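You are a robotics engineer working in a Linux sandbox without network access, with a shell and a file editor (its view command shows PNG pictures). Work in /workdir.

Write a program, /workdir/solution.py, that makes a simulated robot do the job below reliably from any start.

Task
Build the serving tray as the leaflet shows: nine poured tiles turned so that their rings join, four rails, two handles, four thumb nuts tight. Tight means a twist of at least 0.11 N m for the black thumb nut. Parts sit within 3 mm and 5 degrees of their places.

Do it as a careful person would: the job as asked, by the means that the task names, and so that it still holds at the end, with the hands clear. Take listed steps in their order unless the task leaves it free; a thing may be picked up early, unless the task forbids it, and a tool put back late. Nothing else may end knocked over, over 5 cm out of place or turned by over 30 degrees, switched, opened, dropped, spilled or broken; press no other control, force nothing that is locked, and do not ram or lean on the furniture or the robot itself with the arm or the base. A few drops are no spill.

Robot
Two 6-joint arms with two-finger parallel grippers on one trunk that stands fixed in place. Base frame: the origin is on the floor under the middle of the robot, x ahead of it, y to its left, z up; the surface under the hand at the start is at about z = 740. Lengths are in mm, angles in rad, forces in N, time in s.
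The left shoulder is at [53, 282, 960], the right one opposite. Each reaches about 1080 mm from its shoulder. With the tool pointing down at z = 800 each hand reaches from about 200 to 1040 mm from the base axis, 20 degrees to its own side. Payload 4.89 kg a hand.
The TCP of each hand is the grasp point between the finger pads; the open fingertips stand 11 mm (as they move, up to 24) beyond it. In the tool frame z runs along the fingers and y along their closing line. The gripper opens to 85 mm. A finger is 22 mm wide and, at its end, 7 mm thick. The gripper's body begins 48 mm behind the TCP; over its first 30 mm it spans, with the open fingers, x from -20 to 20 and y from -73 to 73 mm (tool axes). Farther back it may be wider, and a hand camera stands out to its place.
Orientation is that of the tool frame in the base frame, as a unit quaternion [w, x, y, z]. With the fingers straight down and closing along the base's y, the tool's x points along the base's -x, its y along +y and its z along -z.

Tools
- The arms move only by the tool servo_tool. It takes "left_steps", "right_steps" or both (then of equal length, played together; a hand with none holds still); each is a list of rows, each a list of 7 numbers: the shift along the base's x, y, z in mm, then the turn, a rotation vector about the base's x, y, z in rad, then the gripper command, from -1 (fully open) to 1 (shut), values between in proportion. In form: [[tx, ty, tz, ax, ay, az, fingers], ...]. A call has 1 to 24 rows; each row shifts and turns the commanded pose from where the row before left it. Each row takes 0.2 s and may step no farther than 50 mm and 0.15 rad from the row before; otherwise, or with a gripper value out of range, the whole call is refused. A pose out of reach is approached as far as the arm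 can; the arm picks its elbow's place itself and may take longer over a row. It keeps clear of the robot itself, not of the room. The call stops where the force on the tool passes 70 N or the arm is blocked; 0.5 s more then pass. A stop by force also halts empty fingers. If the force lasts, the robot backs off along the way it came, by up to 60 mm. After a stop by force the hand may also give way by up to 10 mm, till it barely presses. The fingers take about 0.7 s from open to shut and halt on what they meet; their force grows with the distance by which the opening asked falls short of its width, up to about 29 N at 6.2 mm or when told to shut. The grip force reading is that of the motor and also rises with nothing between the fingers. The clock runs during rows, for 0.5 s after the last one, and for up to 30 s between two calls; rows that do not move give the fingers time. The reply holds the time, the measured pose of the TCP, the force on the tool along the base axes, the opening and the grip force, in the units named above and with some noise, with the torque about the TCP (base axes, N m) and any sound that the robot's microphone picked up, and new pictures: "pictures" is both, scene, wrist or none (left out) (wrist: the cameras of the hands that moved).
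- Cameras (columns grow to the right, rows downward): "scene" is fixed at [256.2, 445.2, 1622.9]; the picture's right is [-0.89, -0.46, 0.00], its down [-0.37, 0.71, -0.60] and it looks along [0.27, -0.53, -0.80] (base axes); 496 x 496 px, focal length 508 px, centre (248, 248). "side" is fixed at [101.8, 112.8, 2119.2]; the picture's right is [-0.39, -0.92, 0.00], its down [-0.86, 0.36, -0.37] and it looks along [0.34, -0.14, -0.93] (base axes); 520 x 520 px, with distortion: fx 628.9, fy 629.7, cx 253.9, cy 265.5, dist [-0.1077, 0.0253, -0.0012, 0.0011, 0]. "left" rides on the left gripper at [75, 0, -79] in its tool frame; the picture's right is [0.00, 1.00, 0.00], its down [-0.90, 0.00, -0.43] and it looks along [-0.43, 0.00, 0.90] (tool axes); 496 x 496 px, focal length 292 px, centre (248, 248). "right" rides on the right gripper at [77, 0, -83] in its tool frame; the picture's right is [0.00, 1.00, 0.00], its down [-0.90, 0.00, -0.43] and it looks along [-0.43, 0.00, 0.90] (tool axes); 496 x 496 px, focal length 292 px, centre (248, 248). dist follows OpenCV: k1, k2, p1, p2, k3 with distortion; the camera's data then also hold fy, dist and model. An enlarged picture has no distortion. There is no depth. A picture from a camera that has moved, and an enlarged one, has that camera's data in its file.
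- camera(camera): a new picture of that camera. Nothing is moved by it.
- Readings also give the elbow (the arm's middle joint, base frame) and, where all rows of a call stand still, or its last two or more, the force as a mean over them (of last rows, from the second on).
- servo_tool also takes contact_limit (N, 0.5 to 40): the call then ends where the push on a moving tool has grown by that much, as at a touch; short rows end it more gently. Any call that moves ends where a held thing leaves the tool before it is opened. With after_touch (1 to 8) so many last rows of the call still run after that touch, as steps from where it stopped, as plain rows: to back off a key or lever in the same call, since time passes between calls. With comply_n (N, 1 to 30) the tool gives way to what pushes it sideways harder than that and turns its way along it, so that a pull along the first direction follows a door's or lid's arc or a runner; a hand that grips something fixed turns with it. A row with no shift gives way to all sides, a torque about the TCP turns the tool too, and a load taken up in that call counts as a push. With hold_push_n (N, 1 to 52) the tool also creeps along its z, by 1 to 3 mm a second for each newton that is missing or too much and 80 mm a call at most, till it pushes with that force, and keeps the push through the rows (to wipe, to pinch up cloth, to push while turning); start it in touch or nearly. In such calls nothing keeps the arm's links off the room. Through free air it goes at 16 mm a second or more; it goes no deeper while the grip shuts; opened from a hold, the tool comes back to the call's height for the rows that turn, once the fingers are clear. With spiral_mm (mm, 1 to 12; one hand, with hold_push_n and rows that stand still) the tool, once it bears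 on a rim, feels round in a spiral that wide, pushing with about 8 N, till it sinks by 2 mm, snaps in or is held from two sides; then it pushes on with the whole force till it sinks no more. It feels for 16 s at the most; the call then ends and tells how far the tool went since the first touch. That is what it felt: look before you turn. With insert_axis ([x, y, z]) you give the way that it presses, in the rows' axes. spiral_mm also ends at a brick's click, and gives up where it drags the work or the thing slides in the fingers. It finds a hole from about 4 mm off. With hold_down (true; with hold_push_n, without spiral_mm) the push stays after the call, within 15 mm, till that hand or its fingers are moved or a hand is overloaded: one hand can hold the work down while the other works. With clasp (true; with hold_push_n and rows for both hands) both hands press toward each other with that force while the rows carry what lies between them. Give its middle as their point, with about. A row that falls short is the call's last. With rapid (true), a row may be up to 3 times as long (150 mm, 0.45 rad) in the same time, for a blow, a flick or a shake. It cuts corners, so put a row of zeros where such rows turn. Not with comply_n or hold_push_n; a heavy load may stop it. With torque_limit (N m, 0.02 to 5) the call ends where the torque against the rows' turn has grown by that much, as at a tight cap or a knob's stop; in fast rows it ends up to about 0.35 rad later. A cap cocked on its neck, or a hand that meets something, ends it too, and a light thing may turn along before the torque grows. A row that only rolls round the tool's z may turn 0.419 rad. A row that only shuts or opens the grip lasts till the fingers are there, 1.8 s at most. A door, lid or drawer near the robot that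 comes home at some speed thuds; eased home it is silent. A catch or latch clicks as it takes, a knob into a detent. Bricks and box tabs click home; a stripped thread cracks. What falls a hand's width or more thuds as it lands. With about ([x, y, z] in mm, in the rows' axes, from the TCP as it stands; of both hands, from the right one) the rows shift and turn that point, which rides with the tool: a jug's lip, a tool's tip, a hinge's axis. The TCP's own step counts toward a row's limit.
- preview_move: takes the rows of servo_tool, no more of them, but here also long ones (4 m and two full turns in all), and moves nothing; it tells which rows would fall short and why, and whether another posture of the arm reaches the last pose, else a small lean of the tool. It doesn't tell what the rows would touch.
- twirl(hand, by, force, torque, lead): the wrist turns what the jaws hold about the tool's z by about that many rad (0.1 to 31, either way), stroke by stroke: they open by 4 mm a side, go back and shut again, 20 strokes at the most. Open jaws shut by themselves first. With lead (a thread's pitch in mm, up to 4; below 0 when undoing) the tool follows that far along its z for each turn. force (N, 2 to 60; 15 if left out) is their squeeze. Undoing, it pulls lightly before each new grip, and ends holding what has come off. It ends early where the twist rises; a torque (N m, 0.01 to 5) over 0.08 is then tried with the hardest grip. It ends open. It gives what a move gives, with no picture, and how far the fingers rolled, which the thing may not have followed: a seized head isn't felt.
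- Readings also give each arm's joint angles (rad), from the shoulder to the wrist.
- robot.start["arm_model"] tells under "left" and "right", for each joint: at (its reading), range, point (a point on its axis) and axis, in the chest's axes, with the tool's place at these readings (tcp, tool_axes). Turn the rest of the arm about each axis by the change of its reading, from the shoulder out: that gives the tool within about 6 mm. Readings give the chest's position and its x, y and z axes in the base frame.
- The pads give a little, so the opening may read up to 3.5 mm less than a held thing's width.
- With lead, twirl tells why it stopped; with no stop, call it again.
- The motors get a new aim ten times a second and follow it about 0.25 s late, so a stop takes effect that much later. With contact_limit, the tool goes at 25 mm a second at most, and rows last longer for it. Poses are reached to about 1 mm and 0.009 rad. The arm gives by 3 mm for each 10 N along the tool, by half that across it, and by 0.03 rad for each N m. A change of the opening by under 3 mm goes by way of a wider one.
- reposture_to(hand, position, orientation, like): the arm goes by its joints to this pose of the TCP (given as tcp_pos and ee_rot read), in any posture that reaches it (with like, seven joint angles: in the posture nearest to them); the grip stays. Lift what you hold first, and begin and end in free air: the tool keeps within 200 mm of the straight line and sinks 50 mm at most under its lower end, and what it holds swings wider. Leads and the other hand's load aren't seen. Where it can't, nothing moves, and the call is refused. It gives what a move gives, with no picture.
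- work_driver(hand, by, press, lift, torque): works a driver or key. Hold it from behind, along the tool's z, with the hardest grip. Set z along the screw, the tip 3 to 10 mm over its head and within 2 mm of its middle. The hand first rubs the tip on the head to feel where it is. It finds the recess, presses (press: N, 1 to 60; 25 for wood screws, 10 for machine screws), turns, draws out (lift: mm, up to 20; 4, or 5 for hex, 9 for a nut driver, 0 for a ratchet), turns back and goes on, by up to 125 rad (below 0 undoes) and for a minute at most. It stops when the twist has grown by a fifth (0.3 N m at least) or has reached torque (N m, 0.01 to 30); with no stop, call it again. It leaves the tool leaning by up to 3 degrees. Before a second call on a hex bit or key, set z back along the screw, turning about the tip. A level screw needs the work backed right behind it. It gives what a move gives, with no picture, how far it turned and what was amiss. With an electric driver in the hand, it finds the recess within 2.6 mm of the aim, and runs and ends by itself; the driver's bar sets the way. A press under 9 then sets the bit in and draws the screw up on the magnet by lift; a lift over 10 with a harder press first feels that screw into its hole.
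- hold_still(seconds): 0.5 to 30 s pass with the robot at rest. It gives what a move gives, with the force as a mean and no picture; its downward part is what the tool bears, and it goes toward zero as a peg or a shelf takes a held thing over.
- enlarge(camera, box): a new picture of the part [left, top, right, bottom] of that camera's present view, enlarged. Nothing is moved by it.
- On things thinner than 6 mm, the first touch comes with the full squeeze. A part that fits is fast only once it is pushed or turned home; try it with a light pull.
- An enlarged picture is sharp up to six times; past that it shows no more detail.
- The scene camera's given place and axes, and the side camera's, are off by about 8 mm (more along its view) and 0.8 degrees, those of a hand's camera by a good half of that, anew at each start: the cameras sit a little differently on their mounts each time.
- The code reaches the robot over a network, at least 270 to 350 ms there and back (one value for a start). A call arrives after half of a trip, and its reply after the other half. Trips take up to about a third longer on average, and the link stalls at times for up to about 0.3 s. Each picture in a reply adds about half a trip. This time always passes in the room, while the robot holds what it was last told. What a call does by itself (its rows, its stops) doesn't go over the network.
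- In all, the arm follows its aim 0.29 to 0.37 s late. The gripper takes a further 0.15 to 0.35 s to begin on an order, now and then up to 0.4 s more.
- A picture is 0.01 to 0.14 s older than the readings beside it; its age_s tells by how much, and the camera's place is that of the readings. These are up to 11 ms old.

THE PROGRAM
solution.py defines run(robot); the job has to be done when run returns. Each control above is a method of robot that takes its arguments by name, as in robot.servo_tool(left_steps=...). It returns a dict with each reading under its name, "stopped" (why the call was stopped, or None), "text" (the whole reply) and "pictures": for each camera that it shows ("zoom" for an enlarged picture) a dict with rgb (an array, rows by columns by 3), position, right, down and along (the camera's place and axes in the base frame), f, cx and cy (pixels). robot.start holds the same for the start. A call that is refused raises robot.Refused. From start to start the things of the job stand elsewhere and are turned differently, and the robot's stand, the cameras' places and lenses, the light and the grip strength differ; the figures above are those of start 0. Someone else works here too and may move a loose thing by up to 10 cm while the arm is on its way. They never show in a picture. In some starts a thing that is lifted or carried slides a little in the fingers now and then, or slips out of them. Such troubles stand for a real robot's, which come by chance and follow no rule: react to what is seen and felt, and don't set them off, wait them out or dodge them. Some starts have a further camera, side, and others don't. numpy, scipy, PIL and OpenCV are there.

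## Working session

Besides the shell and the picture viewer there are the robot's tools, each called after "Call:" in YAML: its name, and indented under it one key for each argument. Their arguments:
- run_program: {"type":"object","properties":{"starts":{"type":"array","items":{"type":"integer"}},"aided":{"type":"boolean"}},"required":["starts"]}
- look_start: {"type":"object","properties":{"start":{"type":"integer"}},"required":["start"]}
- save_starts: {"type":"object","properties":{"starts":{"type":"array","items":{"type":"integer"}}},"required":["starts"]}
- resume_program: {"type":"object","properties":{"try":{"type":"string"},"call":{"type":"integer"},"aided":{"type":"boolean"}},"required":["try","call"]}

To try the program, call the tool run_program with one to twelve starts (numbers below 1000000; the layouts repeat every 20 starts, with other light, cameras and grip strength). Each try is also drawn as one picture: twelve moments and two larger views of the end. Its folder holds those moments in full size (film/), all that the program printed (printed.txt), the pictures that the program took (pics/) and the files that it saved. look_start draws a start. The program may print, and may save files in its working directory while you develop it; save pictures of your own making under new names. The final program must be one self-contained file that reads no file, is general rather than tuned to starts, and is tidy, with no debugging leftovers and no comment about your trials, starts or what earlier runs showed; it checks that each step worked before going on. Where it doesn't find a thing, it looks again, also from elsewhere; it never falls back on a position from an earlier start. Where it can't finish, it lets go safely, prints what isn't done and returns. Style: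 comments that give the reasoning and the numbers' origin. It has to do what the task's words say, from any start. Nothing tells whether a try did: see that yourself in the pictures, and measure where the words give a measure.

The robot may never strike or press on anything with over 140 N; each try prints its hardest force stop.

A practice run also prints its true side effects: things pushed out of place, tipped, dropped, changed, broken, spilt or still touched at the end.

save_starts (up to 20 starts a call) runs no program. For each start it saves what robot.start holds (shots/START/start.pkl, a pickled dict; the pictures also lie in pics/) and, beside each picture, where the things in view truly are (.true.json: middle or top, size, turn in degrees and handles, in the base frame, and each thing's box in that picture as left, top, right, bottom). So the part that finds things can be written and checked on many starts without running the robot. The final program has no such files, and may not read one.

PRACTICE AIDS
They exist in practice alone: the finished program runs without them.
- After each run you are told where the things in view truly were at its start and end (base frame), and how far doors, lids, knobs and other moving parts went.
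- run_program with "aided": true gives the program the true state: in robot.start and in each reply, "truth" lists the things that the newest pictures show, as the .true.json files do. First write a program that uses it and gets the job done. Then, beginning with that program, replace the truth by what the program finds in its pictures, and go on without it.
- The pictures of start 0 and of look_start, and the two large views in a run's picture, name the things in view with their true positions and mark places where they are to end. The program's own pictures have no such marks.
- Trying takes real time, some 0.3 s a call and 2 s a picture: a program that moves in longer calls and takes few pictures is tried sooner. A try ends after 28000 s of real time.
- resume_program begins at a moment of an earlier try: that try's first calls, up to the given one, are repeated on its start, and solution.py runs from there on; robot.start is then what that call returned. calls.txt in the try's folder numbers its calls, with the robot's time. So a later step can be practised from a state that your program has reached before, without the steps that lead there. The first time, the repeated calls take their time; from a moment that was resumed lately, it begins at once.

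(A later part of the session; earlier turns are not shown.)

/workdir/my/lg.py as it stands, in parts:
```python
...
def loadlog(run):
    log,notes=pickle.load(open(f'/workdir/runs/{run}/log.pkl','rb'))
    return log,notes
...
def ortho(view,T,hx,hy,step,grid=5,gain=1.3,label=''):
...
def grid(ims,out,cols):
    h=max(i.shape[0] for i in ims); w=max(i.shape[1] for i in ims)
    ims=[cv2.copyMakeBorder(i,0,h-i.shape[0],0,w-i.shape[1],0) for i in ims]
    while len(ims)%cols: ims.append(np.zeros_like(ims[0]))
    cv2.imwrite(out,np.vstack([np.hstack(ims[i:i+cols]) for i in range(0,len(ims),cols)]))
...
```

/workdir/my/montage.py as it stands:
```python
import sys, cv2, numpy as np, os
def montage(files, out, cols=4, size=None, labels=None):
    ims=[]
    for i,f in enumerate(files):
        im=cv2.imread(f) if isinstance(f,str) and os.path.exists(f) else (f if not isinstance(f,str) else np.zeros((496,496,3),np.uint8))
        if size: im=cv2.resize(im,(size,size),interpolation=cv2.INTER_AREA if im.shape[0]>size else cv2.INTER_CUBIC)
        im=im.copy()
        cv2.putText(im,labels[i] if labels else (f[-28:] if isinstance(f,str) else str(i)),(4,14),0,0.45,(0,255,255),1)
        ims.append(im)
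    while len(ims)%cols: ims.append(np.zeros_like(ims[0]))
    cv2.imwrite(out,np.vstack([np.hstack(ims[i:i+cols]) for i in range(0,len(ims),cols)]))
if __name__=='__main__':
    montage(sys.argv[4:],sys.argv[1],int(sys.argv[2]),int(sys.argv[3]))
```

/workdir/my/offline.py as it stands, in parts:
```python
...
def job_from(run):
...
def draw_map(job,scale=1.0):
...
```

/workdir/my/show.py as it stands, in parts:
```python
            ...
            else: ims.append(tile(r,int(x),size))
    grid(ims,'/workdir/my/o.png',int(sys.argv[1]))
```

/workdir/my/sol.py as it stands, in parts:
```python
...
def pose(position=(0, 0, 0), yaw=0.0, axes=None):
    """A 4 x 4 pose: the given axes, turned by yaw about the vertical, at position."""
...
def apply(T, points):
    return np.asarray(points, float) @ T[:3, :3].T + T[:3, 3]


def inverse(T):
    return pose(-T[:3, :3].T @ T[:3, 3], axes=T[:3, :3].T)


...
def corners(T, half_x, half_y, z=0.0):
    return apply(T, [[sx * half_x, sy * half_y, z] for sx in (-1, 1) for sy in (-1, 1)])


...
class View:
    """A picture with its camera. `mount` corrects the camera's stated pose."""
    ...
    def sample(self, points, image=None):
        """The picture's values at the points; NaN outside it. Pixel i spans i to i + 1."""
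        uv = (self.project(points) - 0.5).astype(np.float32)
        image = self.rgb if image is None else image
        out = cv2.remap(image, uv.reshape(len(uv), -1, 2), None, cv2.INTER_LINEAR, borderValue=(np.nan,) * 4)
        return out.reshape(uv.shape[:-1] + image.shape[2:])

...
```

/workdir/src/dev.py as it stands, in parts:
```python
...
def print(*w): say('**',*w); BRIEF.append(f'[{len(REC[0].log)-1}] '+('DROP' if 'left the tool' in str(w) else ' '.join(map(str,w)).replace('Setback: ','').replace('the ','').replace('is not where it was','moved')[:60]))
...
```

```bash
cd /workdir; cat > my/t4.py <<'E'
from offline import *
ims=[]
for r in sys.argv[1:]:
    job=job_from(r); im=draw_map(job,0.5); cv2.putText(im,r,(5,20),0,.7,(0,255,255),2); ims.append(im)
    t=job.table; b=t.y[t.boards]; e=np.r_[b[0],np.c_[b[:-1],b[1:]][np.diff(b)>4].ravel(),b[-1]]
    print(r,'base',job.base[:2,3].round(),'foot',t.foot,'boards-base',(e-job.base[1,3]).round(),[(p.kind.name,round(p.T[0,3]-t.foot),round(p.T[1,3]-job.base[1,3])) for p in job.loose if p.T[0,3]>t.foot-30])
grid(ims,'/workdir/my/o.png',2)
E
python3 my/t4.py 68 69 70 71 72 73 75 77 78 79 80 81 82 83 84 >/tmp/a.txt; cat /tmp/a.txt; python3 my/t4.py 74 76 85 78
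```

```text
68 base [606. -68.] foot 789.0 boards-base [-622. -511. -175.  239.] [('thumb nut', 0, 273), ('thumb nut', 24, -411), ('thumb nut', -26, -315)]
69 base [610.  36.] foot 801.0 boards-base [-621. -516. -207.  210.] [('thumb nut', 92, 290), ('thumb nut', 27, 257), ('thumb nut', 49, -435), ('edge tile', 3, -341)]
70 base [557. 138.] foot 900.0 boards-base [-621. -516. -213. -138. -129.  207.] [('thumb nut', 31, 252), ('thumb nut', 27, -356), ('thumb nut', 7, 300), ('thumb nut', 69, -273), ('middle tile', 72, -432)]
71 base [655. -75.] foot 852.0 boards-base [-615. -504. -189. -138.  -84.  225.] [('thumb nut', -15, 332), ('corner tile', 90, -267)]
74 base [674. -12.] foot 849.0 boards-base [-636. -516. -192. -141.  -90.  225.] [('thumb nut', -6, -364), ('thumb nut', -28, 288), ('edge tile', 119, -258)]
76 base [553.  41.] foot 801.0 boards-base [-623. -518. -185.  -95.  -89.  229.] [('thumb nut', 107, 251), ('corner tile', 53, -359), ('edge tile', 50, -259)]
85 base [709.  33.] foot 891.0 boards-base [-639. -510. -165.  -93.  -12.  270.] [('thumb nut', 38, -405), ('thumb nut', 158, 311), ('handle', -29, 123), ('corner tile', 35, -258)]
78 base [619.  34.] foot 789.0 boards-base [-625. -511. -169.  -61.  -40.  266.] [('thumb nut', 62, -409), ('thumb nut', 10, -270), ('thumb nut', -27, 303), ('thumb nut', 49, 304), ('edge tile', 80, -295)]Traceback (most recent call last):
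  File "/workdir/my/t4.py", line 4, in <module>
    job=job_from(r); im=draw_map(job,0.5); cv2.putText(im,r,(5,20),0,.7,(0,255,255),2); ims.append(im)
  File "/workdir/my/offline.py", line 7, in job_from
    n=[n for n in notes if isinstance(n,dict) and n['tag']=='prepared'][0]
      ~~~~~~~~~~~~~~~~~~~~~~~~~~~~~~~~~~~~~~~~~~~~~~~~~~~~~~~~~~~~~~~~~^^^
IndexError: list index out of range
```

View /workdir/my/o.png

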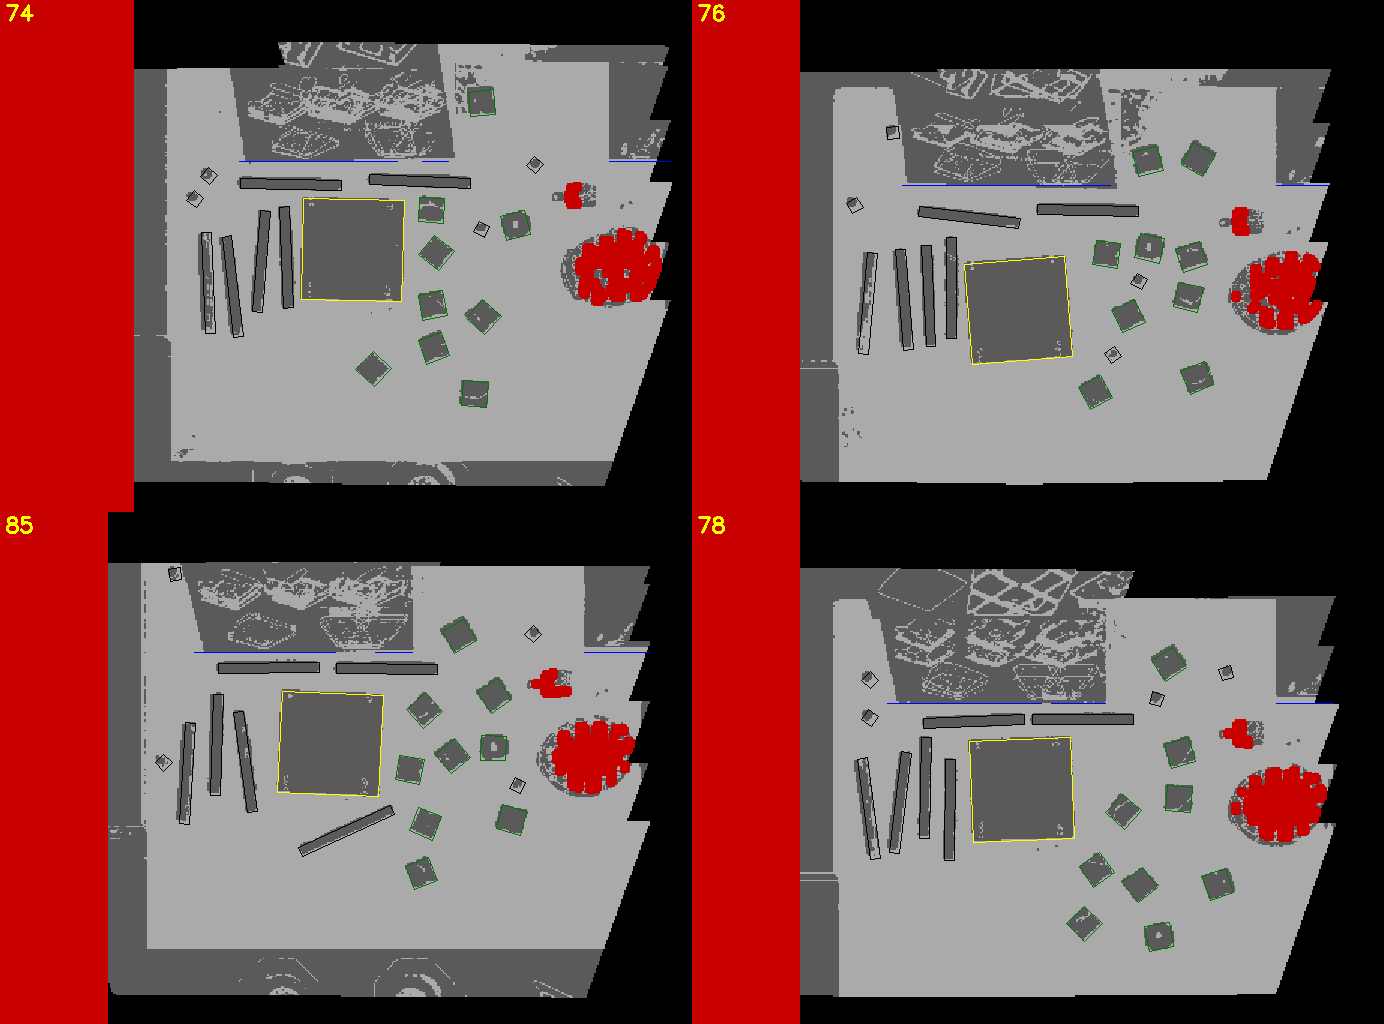

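View /workdir/runs/017_start85/film.png

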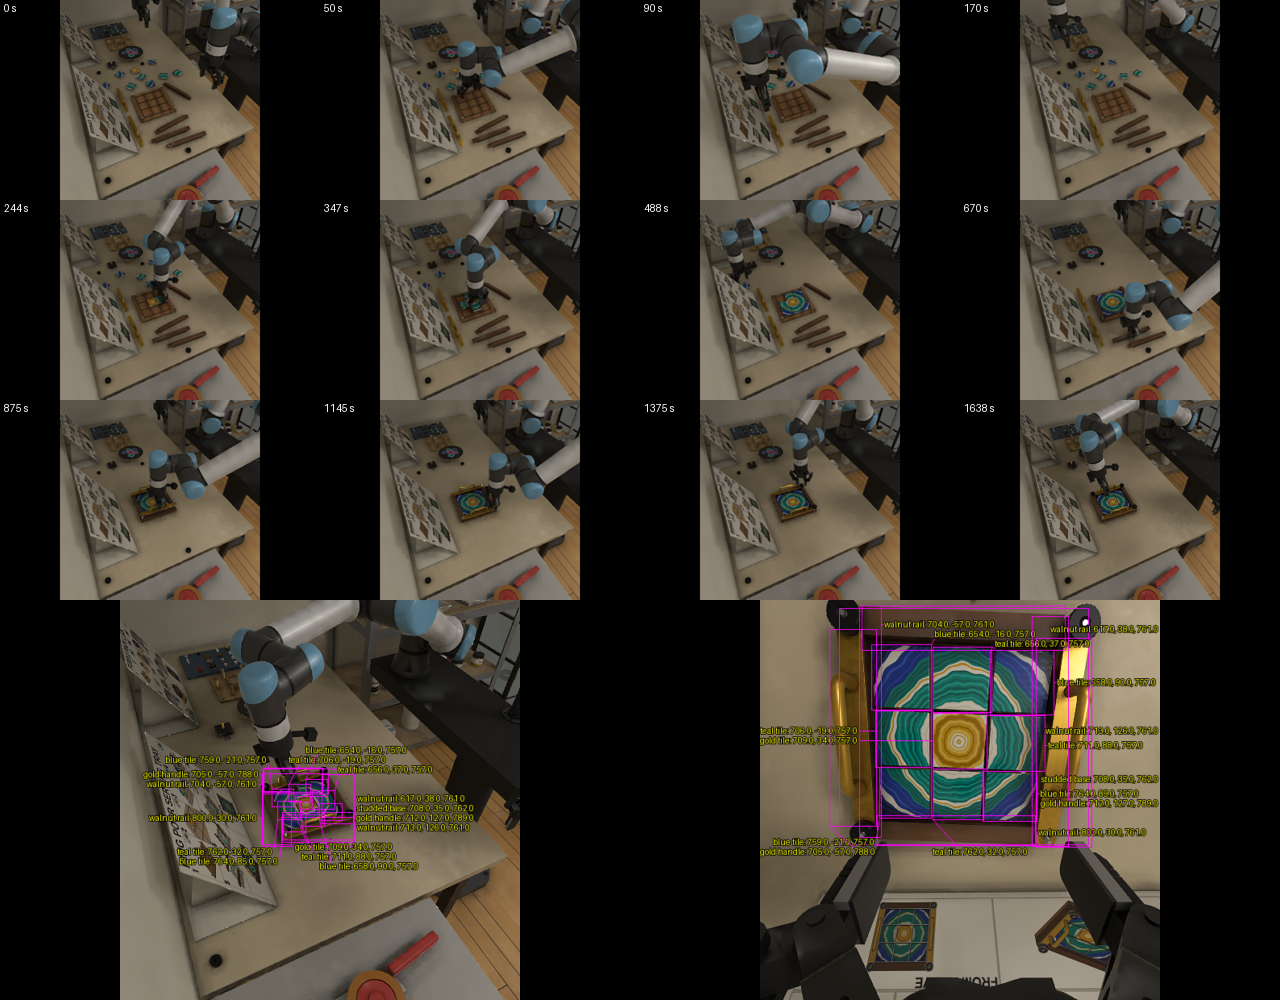

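```bash
cd /workdir; grep -nE "\*\*|examined|SEARCH|climb examine|rim examine" runs/017_start80/dev.txt | cut -c1-170 | sed -n 1,70p
```

```text
121:[205 474s] ** Setback: the right arm was stopped (stopped in row 8 (right hand): the held thing left the tool; the commanded pose is now the measured one).
126:[209 483s]   SEARCH
128:[217 503s]     climb examine corner tile [ 0.  -0.  -0.7] [-3.4 -3.4 -0.1] 0.83
129:[217 503s]     rim examine corner tile [0.5 0.5 0.5] [ 2.4  3.9 -0.8] g0.95 like 0.73
130:[217 503s]   examined True corner tile [ 663.1 -413.5  740.3] tilt 0
157:[242 562s] ** Setback: the right arm was stopped (stopped in row 15 (right hand): the held thing left the tool; the commanded pose is now the measured one).
162:[246 571s]   SEARCH
164:[254 592s]     climb examine lower rail [-2.2 -0.   0. ] [ 0.  -1.7  0.4] 0.49
165:[254 592s]     rim examine lower rail [ 1.2 -2.2  1.4] [-7.8  1.4  0. ] g0.60 like 0.47
166:[254 592s]     climb examine upper rail [-2.2 -0.  -1.5] [ 0.  -0.4  0.4] 0.50
167:[254 592s]     rim examine upper rail [ 1.6  1.4 -2.5] [5.  0.1 0. ] g0.71 like 0.47
168:[254 592s]   examined False upper rail [667.5 -52.6 736.2] tilt 5
170:[260 606s]     climb examine lower rail [0.  0.  1.5] [0. 0. 0.] 0.48
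171:[260 606s]     rim examine lower rail [ 0.2 -0.8 -6.6] [0.5 0.1 0.1] g0.70 like 0.47
172:[260 606s]     climb examine upper rail [-3.   0.   1.5] [-0.  0. -0.] 0.48
173:[260 606s]     rim examine upper rail [ 2.6 -0.4 -6.5] [1.7 0.2 0. ] g0.79 like 0.49
174:[260 606s]   examined False upper rail [ 581.9 -145.8  740.3] tilt 0
176:[266 622s]     climb examine lower rail [-0.8 -0.  -4.5] [-0.  -0.9 -0. ] 0.48
177:[266 622s]     rim examine lower rail [ 1.9 -0.2 -0.3] [ 2.9  0.6 -0. ] g0.59 like 0.53
178:[266 622s]     climb examine upper rail [-2.3  0.  -5.3] [-0.  -0.9 -0. ] 0.49
179:[266 622s]     rim examine upper rail [ 0.4 -0.2  0.1] [ 3.1  1.1 -0.1] g0.63 like 0.53
180:[266 622s]   examined False upper rail [575.3  35.5 740.3] tilt 0
182:[276 652s]     climb examine lower rail [-3.7  0.7 -6.1] [-0.   0.9 -0.4] 0.53
183:[276 652s]     rim examine lower rail [-0.6 -2.3 -0.2] [-5.6 -0.6  0.3] g0.65 like 0.45
184:[276 652s]     climb examine upper rail [-3.   3.  -2.2] [0. 0. 0.] 0.57
185:[276 652s]     rim examine upper rail [ 0.7 -3.9 -3.4] [-4.1  0.2 -0.1] g0.78 like 0.47
186:[276 652s]   examined False upper rail [489.4 -59.4 734.6] tilt 4
188:[295 714s]     climb examine lower rail [51.   1.7 -6. ] [-0.  -0.9  2.6] 0.50
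189:[295 714s]     rim examine lower rail [ 0.4 -0.7  1.1] [-1.   0.7 -0.2] g0.63 like 0.53
190:[295 714s]     climb examine upper rail [ 0.  -0.7 -0.8] [0.  0.  1.3] 0.39
191:[295 714s]     rim examine upper rail [-1.2 -0.6 -4.2] [-2.   0.1  1. ] g0.49 like 0.38
192:[295 714s]   examined False lower rail [575.1  34.6 740.3] tilt 0
194:[305 750s]     climb examine lower rail [-30.   6. -18.] [0.  0.4 0. ] 0.37
195:[305 750s]     rim examine lower rail [ 0.2 -0.6 -0. ] [-1.3 -0.  -0.1] g0.42 like 0.36
196:[305 750s]     climb examine upper rail [-30.    6.  -18.7] [0.  0.9 0. ] 0.39
197:[305 750s]     rim examine upper rail [-0.5 -0.2 -0. ] [-0.4 -0.7 -0. ] g0.42 like 0.33
198:[305 750s]   examined False upper rail [565.8 300.  740.3] tilt 0
199:[309 766s] ** Setback: no lower rail is to be found.
203:[312 776s]   SEARCH
205:[320 795s]     climb examine lower rail [ 1.5  3.  -3. ] [0. 0. 0.] 0.54
206:[320 795s]     rim examine lower rail [ 1.6 -2.7 -2.8] [-1.7  0.6 -0.1] g0.71 like 0.46
207:[320 795s]     climb examine upper rail [ 1.5  3.  -6. ] [0. 0. 0.] 0.54
208:[320 795s]     rim examine upper rail [ 0.2 -3.9  0. ] [-5.2  0.2 -0. ] g0.80 like 0.49
209:[320 795s]   examined False upper rail [490.1 -59.1 734.3] tilt 5
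211:[326 810s]     climb examine lower rail [-1.5  0.   3. ] [-0.  -1.7 -0. ] 0.49
212:[326 810s]     rim examine lower rail [ 1.7 -1.5  1.3] [-2.9  1.2  0.5] g0.66 like 0.49
213:[326 810s]     climb examine upper rail [-0.1  0.  -3. ] [0.  0.9 0.4] 0.49
214:[326 810s]     rim examine upper rail [ 0.6 -0.1 -1.7] [ 1.4 -0.7  0.1] g0.78 like 0.54
215:[326 810s]   examined False upper rail [ 582.6 -145.8  740.3] tilt 0
217:[332 824s]     climb examine lower rail [1.5 0.7 0.7] [ 0.  -0.9  0.9] 0.50
218:[332 824s]     rim examine lower rail [ 0.9 -1.7  2.9] [-10.9   0.5   0.6] g0.53 like 0.46
219:[332 824s]     climb examine upper rail [ 1.5  0.  -3. ] [-0.   0.4  0.9] 0.50
220:[332 824s]     rim examine upper rail [ 0.9  0.8 -1.4] [1.3 0.2 0.3] g0.68 like 0.46
221:[332 824s]   examined False upper rail [669.  -52.7 740.3] tilt 0
223:[338 839s]     climb examine lower rail [ 0.7  1.5 -4.5] [ 0.  -0.9 -0. ] 0.48
224:[338 839s]     rim examine lower rail [ 1.8 -1.2 -0.7] [-0.9  0.5  0. ] g0.58 like 0.55
225:[338 839s]     climb examine upper rail [-0.   1.5 -5.3] [ 0.  -0.4 -0. ] 0.49
226:[338 839s]     rim examine upper rail [-0.3 -1.6 -0.2] [-2.   0.8 -0.1] g0.68 like 0.55
227:[338 839s]   examined False upper rail [575.9  34.2 740.3] tilt 0
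229:[348 870s]     climb examine lower rail [48.6  2.7  2.6] [0.1 0.  0.9] 0.49
230:[348 870s]     rim examine lower rail [-0.4  1.3  0.1] [ 2.2  0.2 -0. ] g0.48 like 0.54
231:[348 870s]     climb examine upper rail [43.4  1.8  1.4] [0.2 0.  1.3] 0.49
232:[348 870s]     rim examine upper rail [ 2.  -0.4 -6.6] [ 2.  -0.1 -0.3] g0.66 like 0.55
233:[348 870s]   examined False upper rail [ 566.4 -146.1  740.3] tilt 0
235:[368 939s]     climb examine lower rail [21.3  0.4 -5.9] [-0.1  1.7  2.1] 0.41
236:[368 939s]     rim examine lower rail [-0.4 -0.7  0.8] [-1.4 -1.4  0.7] g0.50 like 0.42
237:[368 939s]     climb examine upper rail [ 0.  -0.7 -0.8] [0.  0.  1.3] 0.39
238:[368 939s]     rim examine upper rail [ 0.6 -0.7 -4. ] [-2.   0.   1.4] g0.47 like 0.38
239:[368 939s]   examined False lower rail [546.2  33.4 740.3] tilt 0
241:[378 971s]     climb examine lower rail [-27.    6.  -18.8] [ 0. -0.  0.] 0.38
```

```bash
cd /workdir; for s in 75 79; do echo == $s; grep -nE -B6 -A12 "left the tool|no longer" runs/017_start$s/dev.txt | cut -c1-170 | tail -24; done
```

```text
== 75
173-[277 656s]     climb examine corner tile [-0.  -4.1 15.2] [-10.3   0.    0. ] 0.70
174-[277 656s]     rim examine corner tile [ 1.2 -1.2  0.9] [-1.   3.3  0.3] g0.95 like 0.77
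175-[277 656s]   examined True corner tile [750.3 -16.7 756.8] tilt 12
176-[280 668s]     climb look_at_base base [1. 0. 0.] [0.  0.  0.6] 0.86
177-[280 668s]     ribs look_at_base 1 [-0.8  0.2  0. ] [ 0.   0.  -0.4] n 10 
178-[280 668s] PICK corner tile left [750. -17. 757.] yaw -29 tilt 12 tips 4 open 62 room 17.0
179-[282 672s]     rim pick corner tile [-0.5  0.   0. ] [-0.  0.  0.] g0.95 like 0.71
180-[284 677s]     move pick free off [-0.5 -0.5  0.3] F [ 0.05 -0.07  0.18] M [ 0.   -0.01  0.01] w 62.3
181-[285 679s]     picked w 49.9 [-0.23  0.   25.41]
182-[285 679s]   line_up [ 53. -53.   0.] yaw -5 h 7.4
183:[286 682s]     move go STOP ow 10 (left hand): the held thing left the tool; the commanded  off [1.1 0.9 5.8] F [ 0.91 -0.67  0.02] M [ 0.   -0.04 -0.01] w 9.7
184:[286 682s] ** Setback: the left arm was stopped (stopped in row 10 (left hand): the held thing left the tool; the commanded pose is now the measured one).
185-[286 682s]   RECOVER
186-[287 684s]     move recover free off [ 0.2 -1.1 -0.8] F [ 0.11 -0.02  0.  ] M [-0.01 -0.01 -0.03] w 0.0
187-[290 690s]     climb look_at_base base [0. 0. 0.] [0.  0.  0.6] 0.80
188-[290 690s]     ribs look_at_base 1 [-0.1  0.2  0. ] [ 0.   0.  -0.6] n 8 
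189-[290 690s]   SEARCH
190-[292 694s]   EXAMINE
191-[298 710s]     climb examine corner tile [ 2.4 -2.8 10.8] [-1.6 -7.  -1.8] 0.64
192-[298 710s]     rim examine corner tile [-0.  -1.3  1.4] [2.2 6.1 0.3] g0.74 like 0.73
193-[298 710s]   examined True corner tile [768.4  31.2 752.8] tilt 1
194-[298 710s] PICK corner tile left [524.  51. 741.] yaw 34 tilt 0 tips 4 open 62 room 53.8
195-[300 716s]     rim pick corner tile [-0.   0.7  0. ] [-0.  -0.   0.8] g0.98 like 0.68
196-[302 720s]     move pick free off [ 0.1 -0.5  0.1] F [-0.04 -0.22  0.06] M [-0.03  0.03 -0.01] w 62.0
== 79
125-[221 492s] PICK corner tile right [441. -60. 740.] yaw 0 tilt 0 tips 4 open 62 room 108.0
126-[223 497s]     rim pick corner tile [ 0.3 -0.1 -0. ] [ 0.  -0.  -0.6] g0.00 like -0.02
127-[223 497s] ** Setback: the corner tile is not where it was.
--
137-[236 527s]     rim pick corner tile [-0.4 -0.   0. ] [ 0. -0.  0.] g0.93 like 0.71
138-[238 531s]     move pick free off [0.4 0.4 0. ] F [-0.15  0.07 -0.12] M [-0.01  0.03  0.02] w 61.9
139-[239 534s]     picked w 49.7 [-0.47  0.   26.61]
140-[239 534s]   line_up [53. 53.  0.] yaw 2 h 6.2
141-[241 539s]     rim check_hold corner tile [0.5 0.4 0. ] [-0.  -0.3  0. ] g0.98 
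142-[241 539s]     rim check_hold corner tile [0.5 0.4 0. ] [-0.  -0.4  0. ] g0.98 
143:[242 541s]     move go STOP ow 3 (right hand): the held thing left the tool; the commanded  off [-0.6  0.8  2.3] F [-0.02  0.32 -0.01] M [-0.03 -0.02  0.01] w 10.9
144:[242 541s] ** Setback: the right arm was stopped (stopped in row 3 (right hand): the held thing left the tool; the commanded pose is now the measured one).
145-[242 541s]   RECOVER
146-[243 544s]     move recover free off [-0.2 -0.1 -0.2] F [-0.08  0.11  0.18] M [0.01 0.   0.01] w 0.0
147-[246 549s]     climb look_at_base base [0. 0. 0.] [0. 0. 0.] 0.80
148-[246 549s]     ribs look_at_base 1 [0.  0.1 0. ] [ 0.   0.  -0.4] n 4 
149-[246 549s]   SEARCH
150-[248 552s]   EXAMINE
151-[254 568s]     climb examine corner tile [-1.5 -0.4  7.4] [10.3  1.7  0.2] 0.62
152-[254 568s]     rim examine corner tile [-4.1  2.4  3.8] [-10.2  -2.1   0. ] g0.89 like 0.75
153-[254 568s]   examined True corner tile [696.5 192.3 751.9] tilt 0
154-[254 568s] PICK corner tile right [649. -12. 740.] yaw -90 tilt 0 tips 4 open 62 room 36.7
155-[256 574s]     rim pick corner tile [0.4 0.3 0. ] [-0.   0.   0.2] g1.00 like 0.70
156-[258 579s]     move pick free off [ 0.3 -0.7 -0.1] F [ 0.03 -0.09 -0.41] M [-0.01  0.03 -0.02] w 62.0
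```

```bash
cd /workdir; python3 my/show.py 3 496 80:246,248,270,272,286,288
```

```text
(no output)
```

View /workdir/my/o.png

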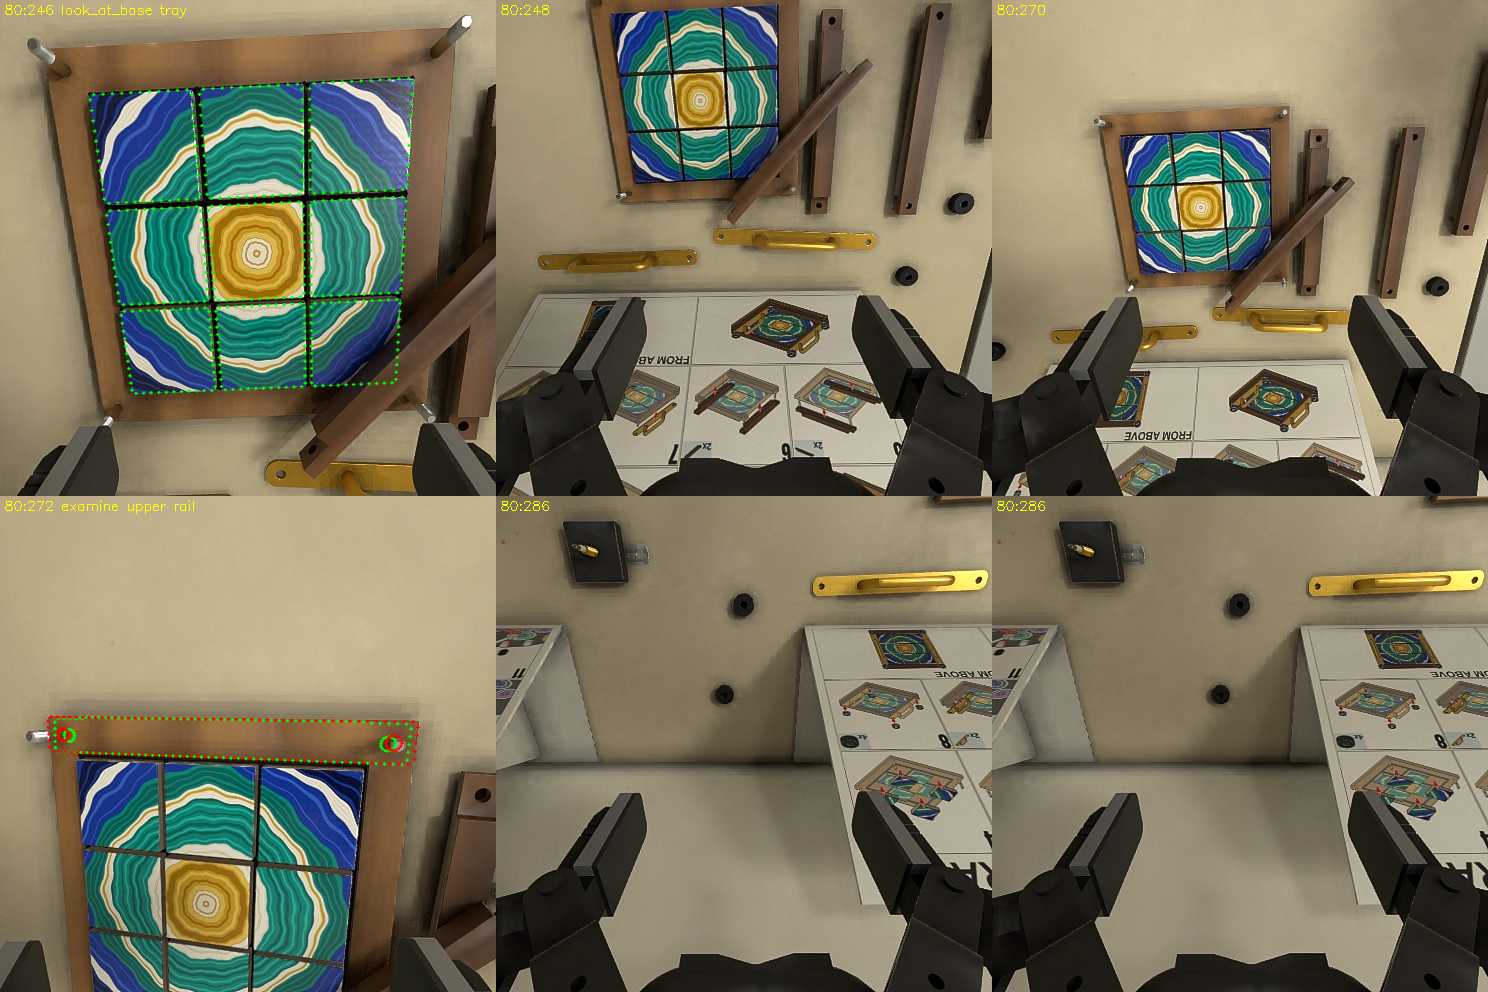

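```bash
cd /workdir; cat my/lg.py; grep -E "PICK handle|rim pick handle|rim check_hold handle|rim inspect handle|PICK thumb|rim pick thumb" runs/017_start82/dev.txt | cut -c1-120 | head -14
```

```text
import pickle, cv2, numpy as np, sys, glob
sys.path.insert(0,'/workdir/my')
from montage import montage
np.set_printoptions(precision=2, suppress=True, linewidth=200)
def loadlog(run):
    log,notes=pickle.load(open(f'/workdir/runs/{run}/log.pkl','rb'))
    return log,notes
def pic(log,i,name=None):
    ps=log[i][2]['pictures']; p=ps[name] if name else list(ps.values())[0]
    return dict(p,rgb=cv2.imdecode(p['rgb'],1))
def bgr(a): return np.ascontiguousarray(np.clip(np.nan_to_num(a),0,255).astype(np.uint8)[:,:,::-1])
def ortho(view,T,hx,hy,step,grid=5,gain=1.3,label=''):
    from a_core import plane_points
    im=bgr(view.sample(plane_points(T,hx,hy,step))*gain)
    n0=round(hx/step); n1=round(hy/step); ov=im.copy()
    if grid:
        for k in np.arange(-int(hx/grid),int(hx/grid)+1)*grid:
            r=int(round(n0+k/step)); cv2.line(ov,(0,r),(im.shape[1],r),(255,255,0),1); cv2.putText(im,f'{k:g}',(2,r-2),0,.35,(255,255,0),1)
        for k in np.arange(-int(hy/grid),int(hy/grid)+1)*grid:
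            c=int(round(n1+k/step)); cv2.line(ov,(c,0),(c,im.shape[0]),(255,255,0),1); cv2.putText(im,f'{k:g}',(c+2,im.shape[0]-3),0,.35,(255,255,0),1)
        im=cv2.addWeighted(im,.75,ov,.25,0)
    cv2.putText(im,label,(30,14),0,.45,(0,255,255),1)
    return im
def grid(ims,out,cols):
    h=max(i.shape[0] for i in ims); w=max(i.shape[1] for i in ims)
    ims=[cv2.copyMakeBorder(i,0,h-i.shape[0],0,w-i.shape[1],0) for i in ims]
    while len(ims)%cols: ims.append(np.zeros_like(ims[0]))
    cv2.imwrite(out,np.vstack([np.hstack(ims[i:i+cols]) for i in range(0,len(ims),cols)]))
sys.path.insert(0,'/workdir/src')
def plot(series,h=150,w=1500,lim=None,label='',marks=()):
    im=np.full((h,w,3),255,np.uint8); series=[np.asarray(s,float) for s in series]
    lo,hi=lim or (min(s.min() for s in series),max(s.max() for s in series))
    Y=lambda v:(h-8-(np.asarray(v)-lo)/(hi-lo+1e-9)*(h-16)).astype(int); n=len(series[0]); X=(50+np.arange(n)*(w-60)/max(n-1,1)).astype(int)
    for v in np.linspace(lo,hi,5): cv2.line(im,(50,int(Y(v))),(w,int(Y(v))),(220,220,220),1); cv2.putText(im,f'{v:.3g}',(2,int(Y(v))+3),0,.35,(0,0,0),1)
    for i,t in marks: cv2.line(im,(X[i],0),(X[i],h),(200,200,0),1); cv2.putText(im,t,(X[i]+2,h-2),0,.4,(0,0,0),1)
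    for s,c in zip(series,[(0,0,255),(0,150,0),(255,0,0),(0,0,0)]):
        p=np.stack([X,Y(s)],1).astype(np.int32); cv2.polylines(im,[p],False,c,1)
        for q in p: cv2.circle(im,tuple(map(int,q)),2,c,-1)
    cv2.putText(im,label,(60,12),0,.45,(0,0,0),1); return im
def tri(obs):
    A=np.zeros((3,3)); b=np.zeros(3)
    for v,uv in obs:
        r=v.rays(np.array(uv,float)); r/=np.linalg.norm(r); M=np.eye(3)-np.outer(r,r); A+=M; b+=M@v.eye
    return np.linalg.solve(A,b)
def survey(r):
    from a_core import View
    log,notes=loadlog(('008' if r<30 else '009')+f'_start{r}'); N=notes[-1]
    return [View(pic(log,n[2]),N[n[1]]) for n in notes[:-1] if n[0]=='survey'],N
[316 726s] PICK handle left [788.  -7. 740.] yaw 76 tilt 0 tips 14 open 26 room 32.7
[318 732s]     rim pick handle [ 0.6 -0.2 -0. ] [0.  0.  0.3] g1.00 like 0.87
[318 732s]     rim pick handle [ 1.8 -0.5 -0. ] [-0.   0.   0.1] g0.79 like 0.83
[318 732s]     rim pick handle [-0.8 -0.5 -0. ] [0.  0.  0.1] g0.80 like 0.81
[323 744s]     rim check_hold handle [-0.   0.   0.1] [-0.1  0.1 -0. ] g0.79 
[323 744s]     rim check_hold handle [-0.3  0.  -0.3] [-0.2  0.4 -0. ] g0.79 
[333 763s]     rim inspect handle [-0.1 -0.4 -0.4] [-1.5  0.   0.1] g0.89 like 0.70
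[337 772s] PICK handle left [808. 215. 740.] yaw -88 tilt 0 tips 14 open 26 room 19.4
[339 778s]     rim pick handle [0.2 0.3 0. ] [0.  0.  0.1] g1.00 like 0.87
[339 778s]     rim pick handle [ 1.5  0.2 -0. ] [ 0.  -0.   0.1] g0.80 like 0.84
[339 778s]     rim pick handle [-1.   0.2 -0. ] [ 0.  -0.   0.1] g0.77 like 0.81
[344 791s]     rim check_hold handle [ 0.8 -0.1  0. ] [ 0.   0.  -0.1] g0.79 
[344 791s]     rim check_hold handle [ 1.1 -0.   0.4] [ 0.2 -0.3 -0.1] g0.80 
[353 807s]     rim inspect handle [0.1 0.1 0.2] [ 0.3  0.  -0.2] g0.87 like 0.70
```

```bash
cd /workdir; cat > my/t5.py <<'E'
from offline import *
run='017_start82'; log,notes=loadlog(run)
ims=[]
ns=[n for n in notes if isinstance(n,dict) and n.get('kind')=='handle' and n['tag']=='pick' and n['good']>0.95]
# all whole pictures that show handle 0 obliquely
job=job_from('82')
for n in ns:
    T=n['T']; best=[]
    for i,(nm,kw,r) in enumerate(log[:n['views'][0][0]]):
        if nm in('camera','enlarge'):
            h=kw['camera']; v=View(pic(log,i),job.arms[h=='right'].mount)
            e=apply(inverse(T),v.eye); ang=np.degrees(np.arctan2(abs(e[1]),e[2]))
            if np.isfinite(v.sample(corners(T,101,10,20))).all(): best.append((ang*v.f/np.linalg.norm(e),ang,i,v))
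    for _,ang,i,v in sorted(best,key=lambda b:-b[0])[:2]:
        V=T@pose([0,0,20],axes=np.array([[0,1,0],[0,0,-1],[-1,0,0.]]))
        ims.append(ortho(v,V,30,110,0.16,10,label=f'{i} ang {ang:.0f}'))
grid(ims,'/workdir/my/o.png',1)
E
python3 my/t5.py
```

```text
(no output)
```

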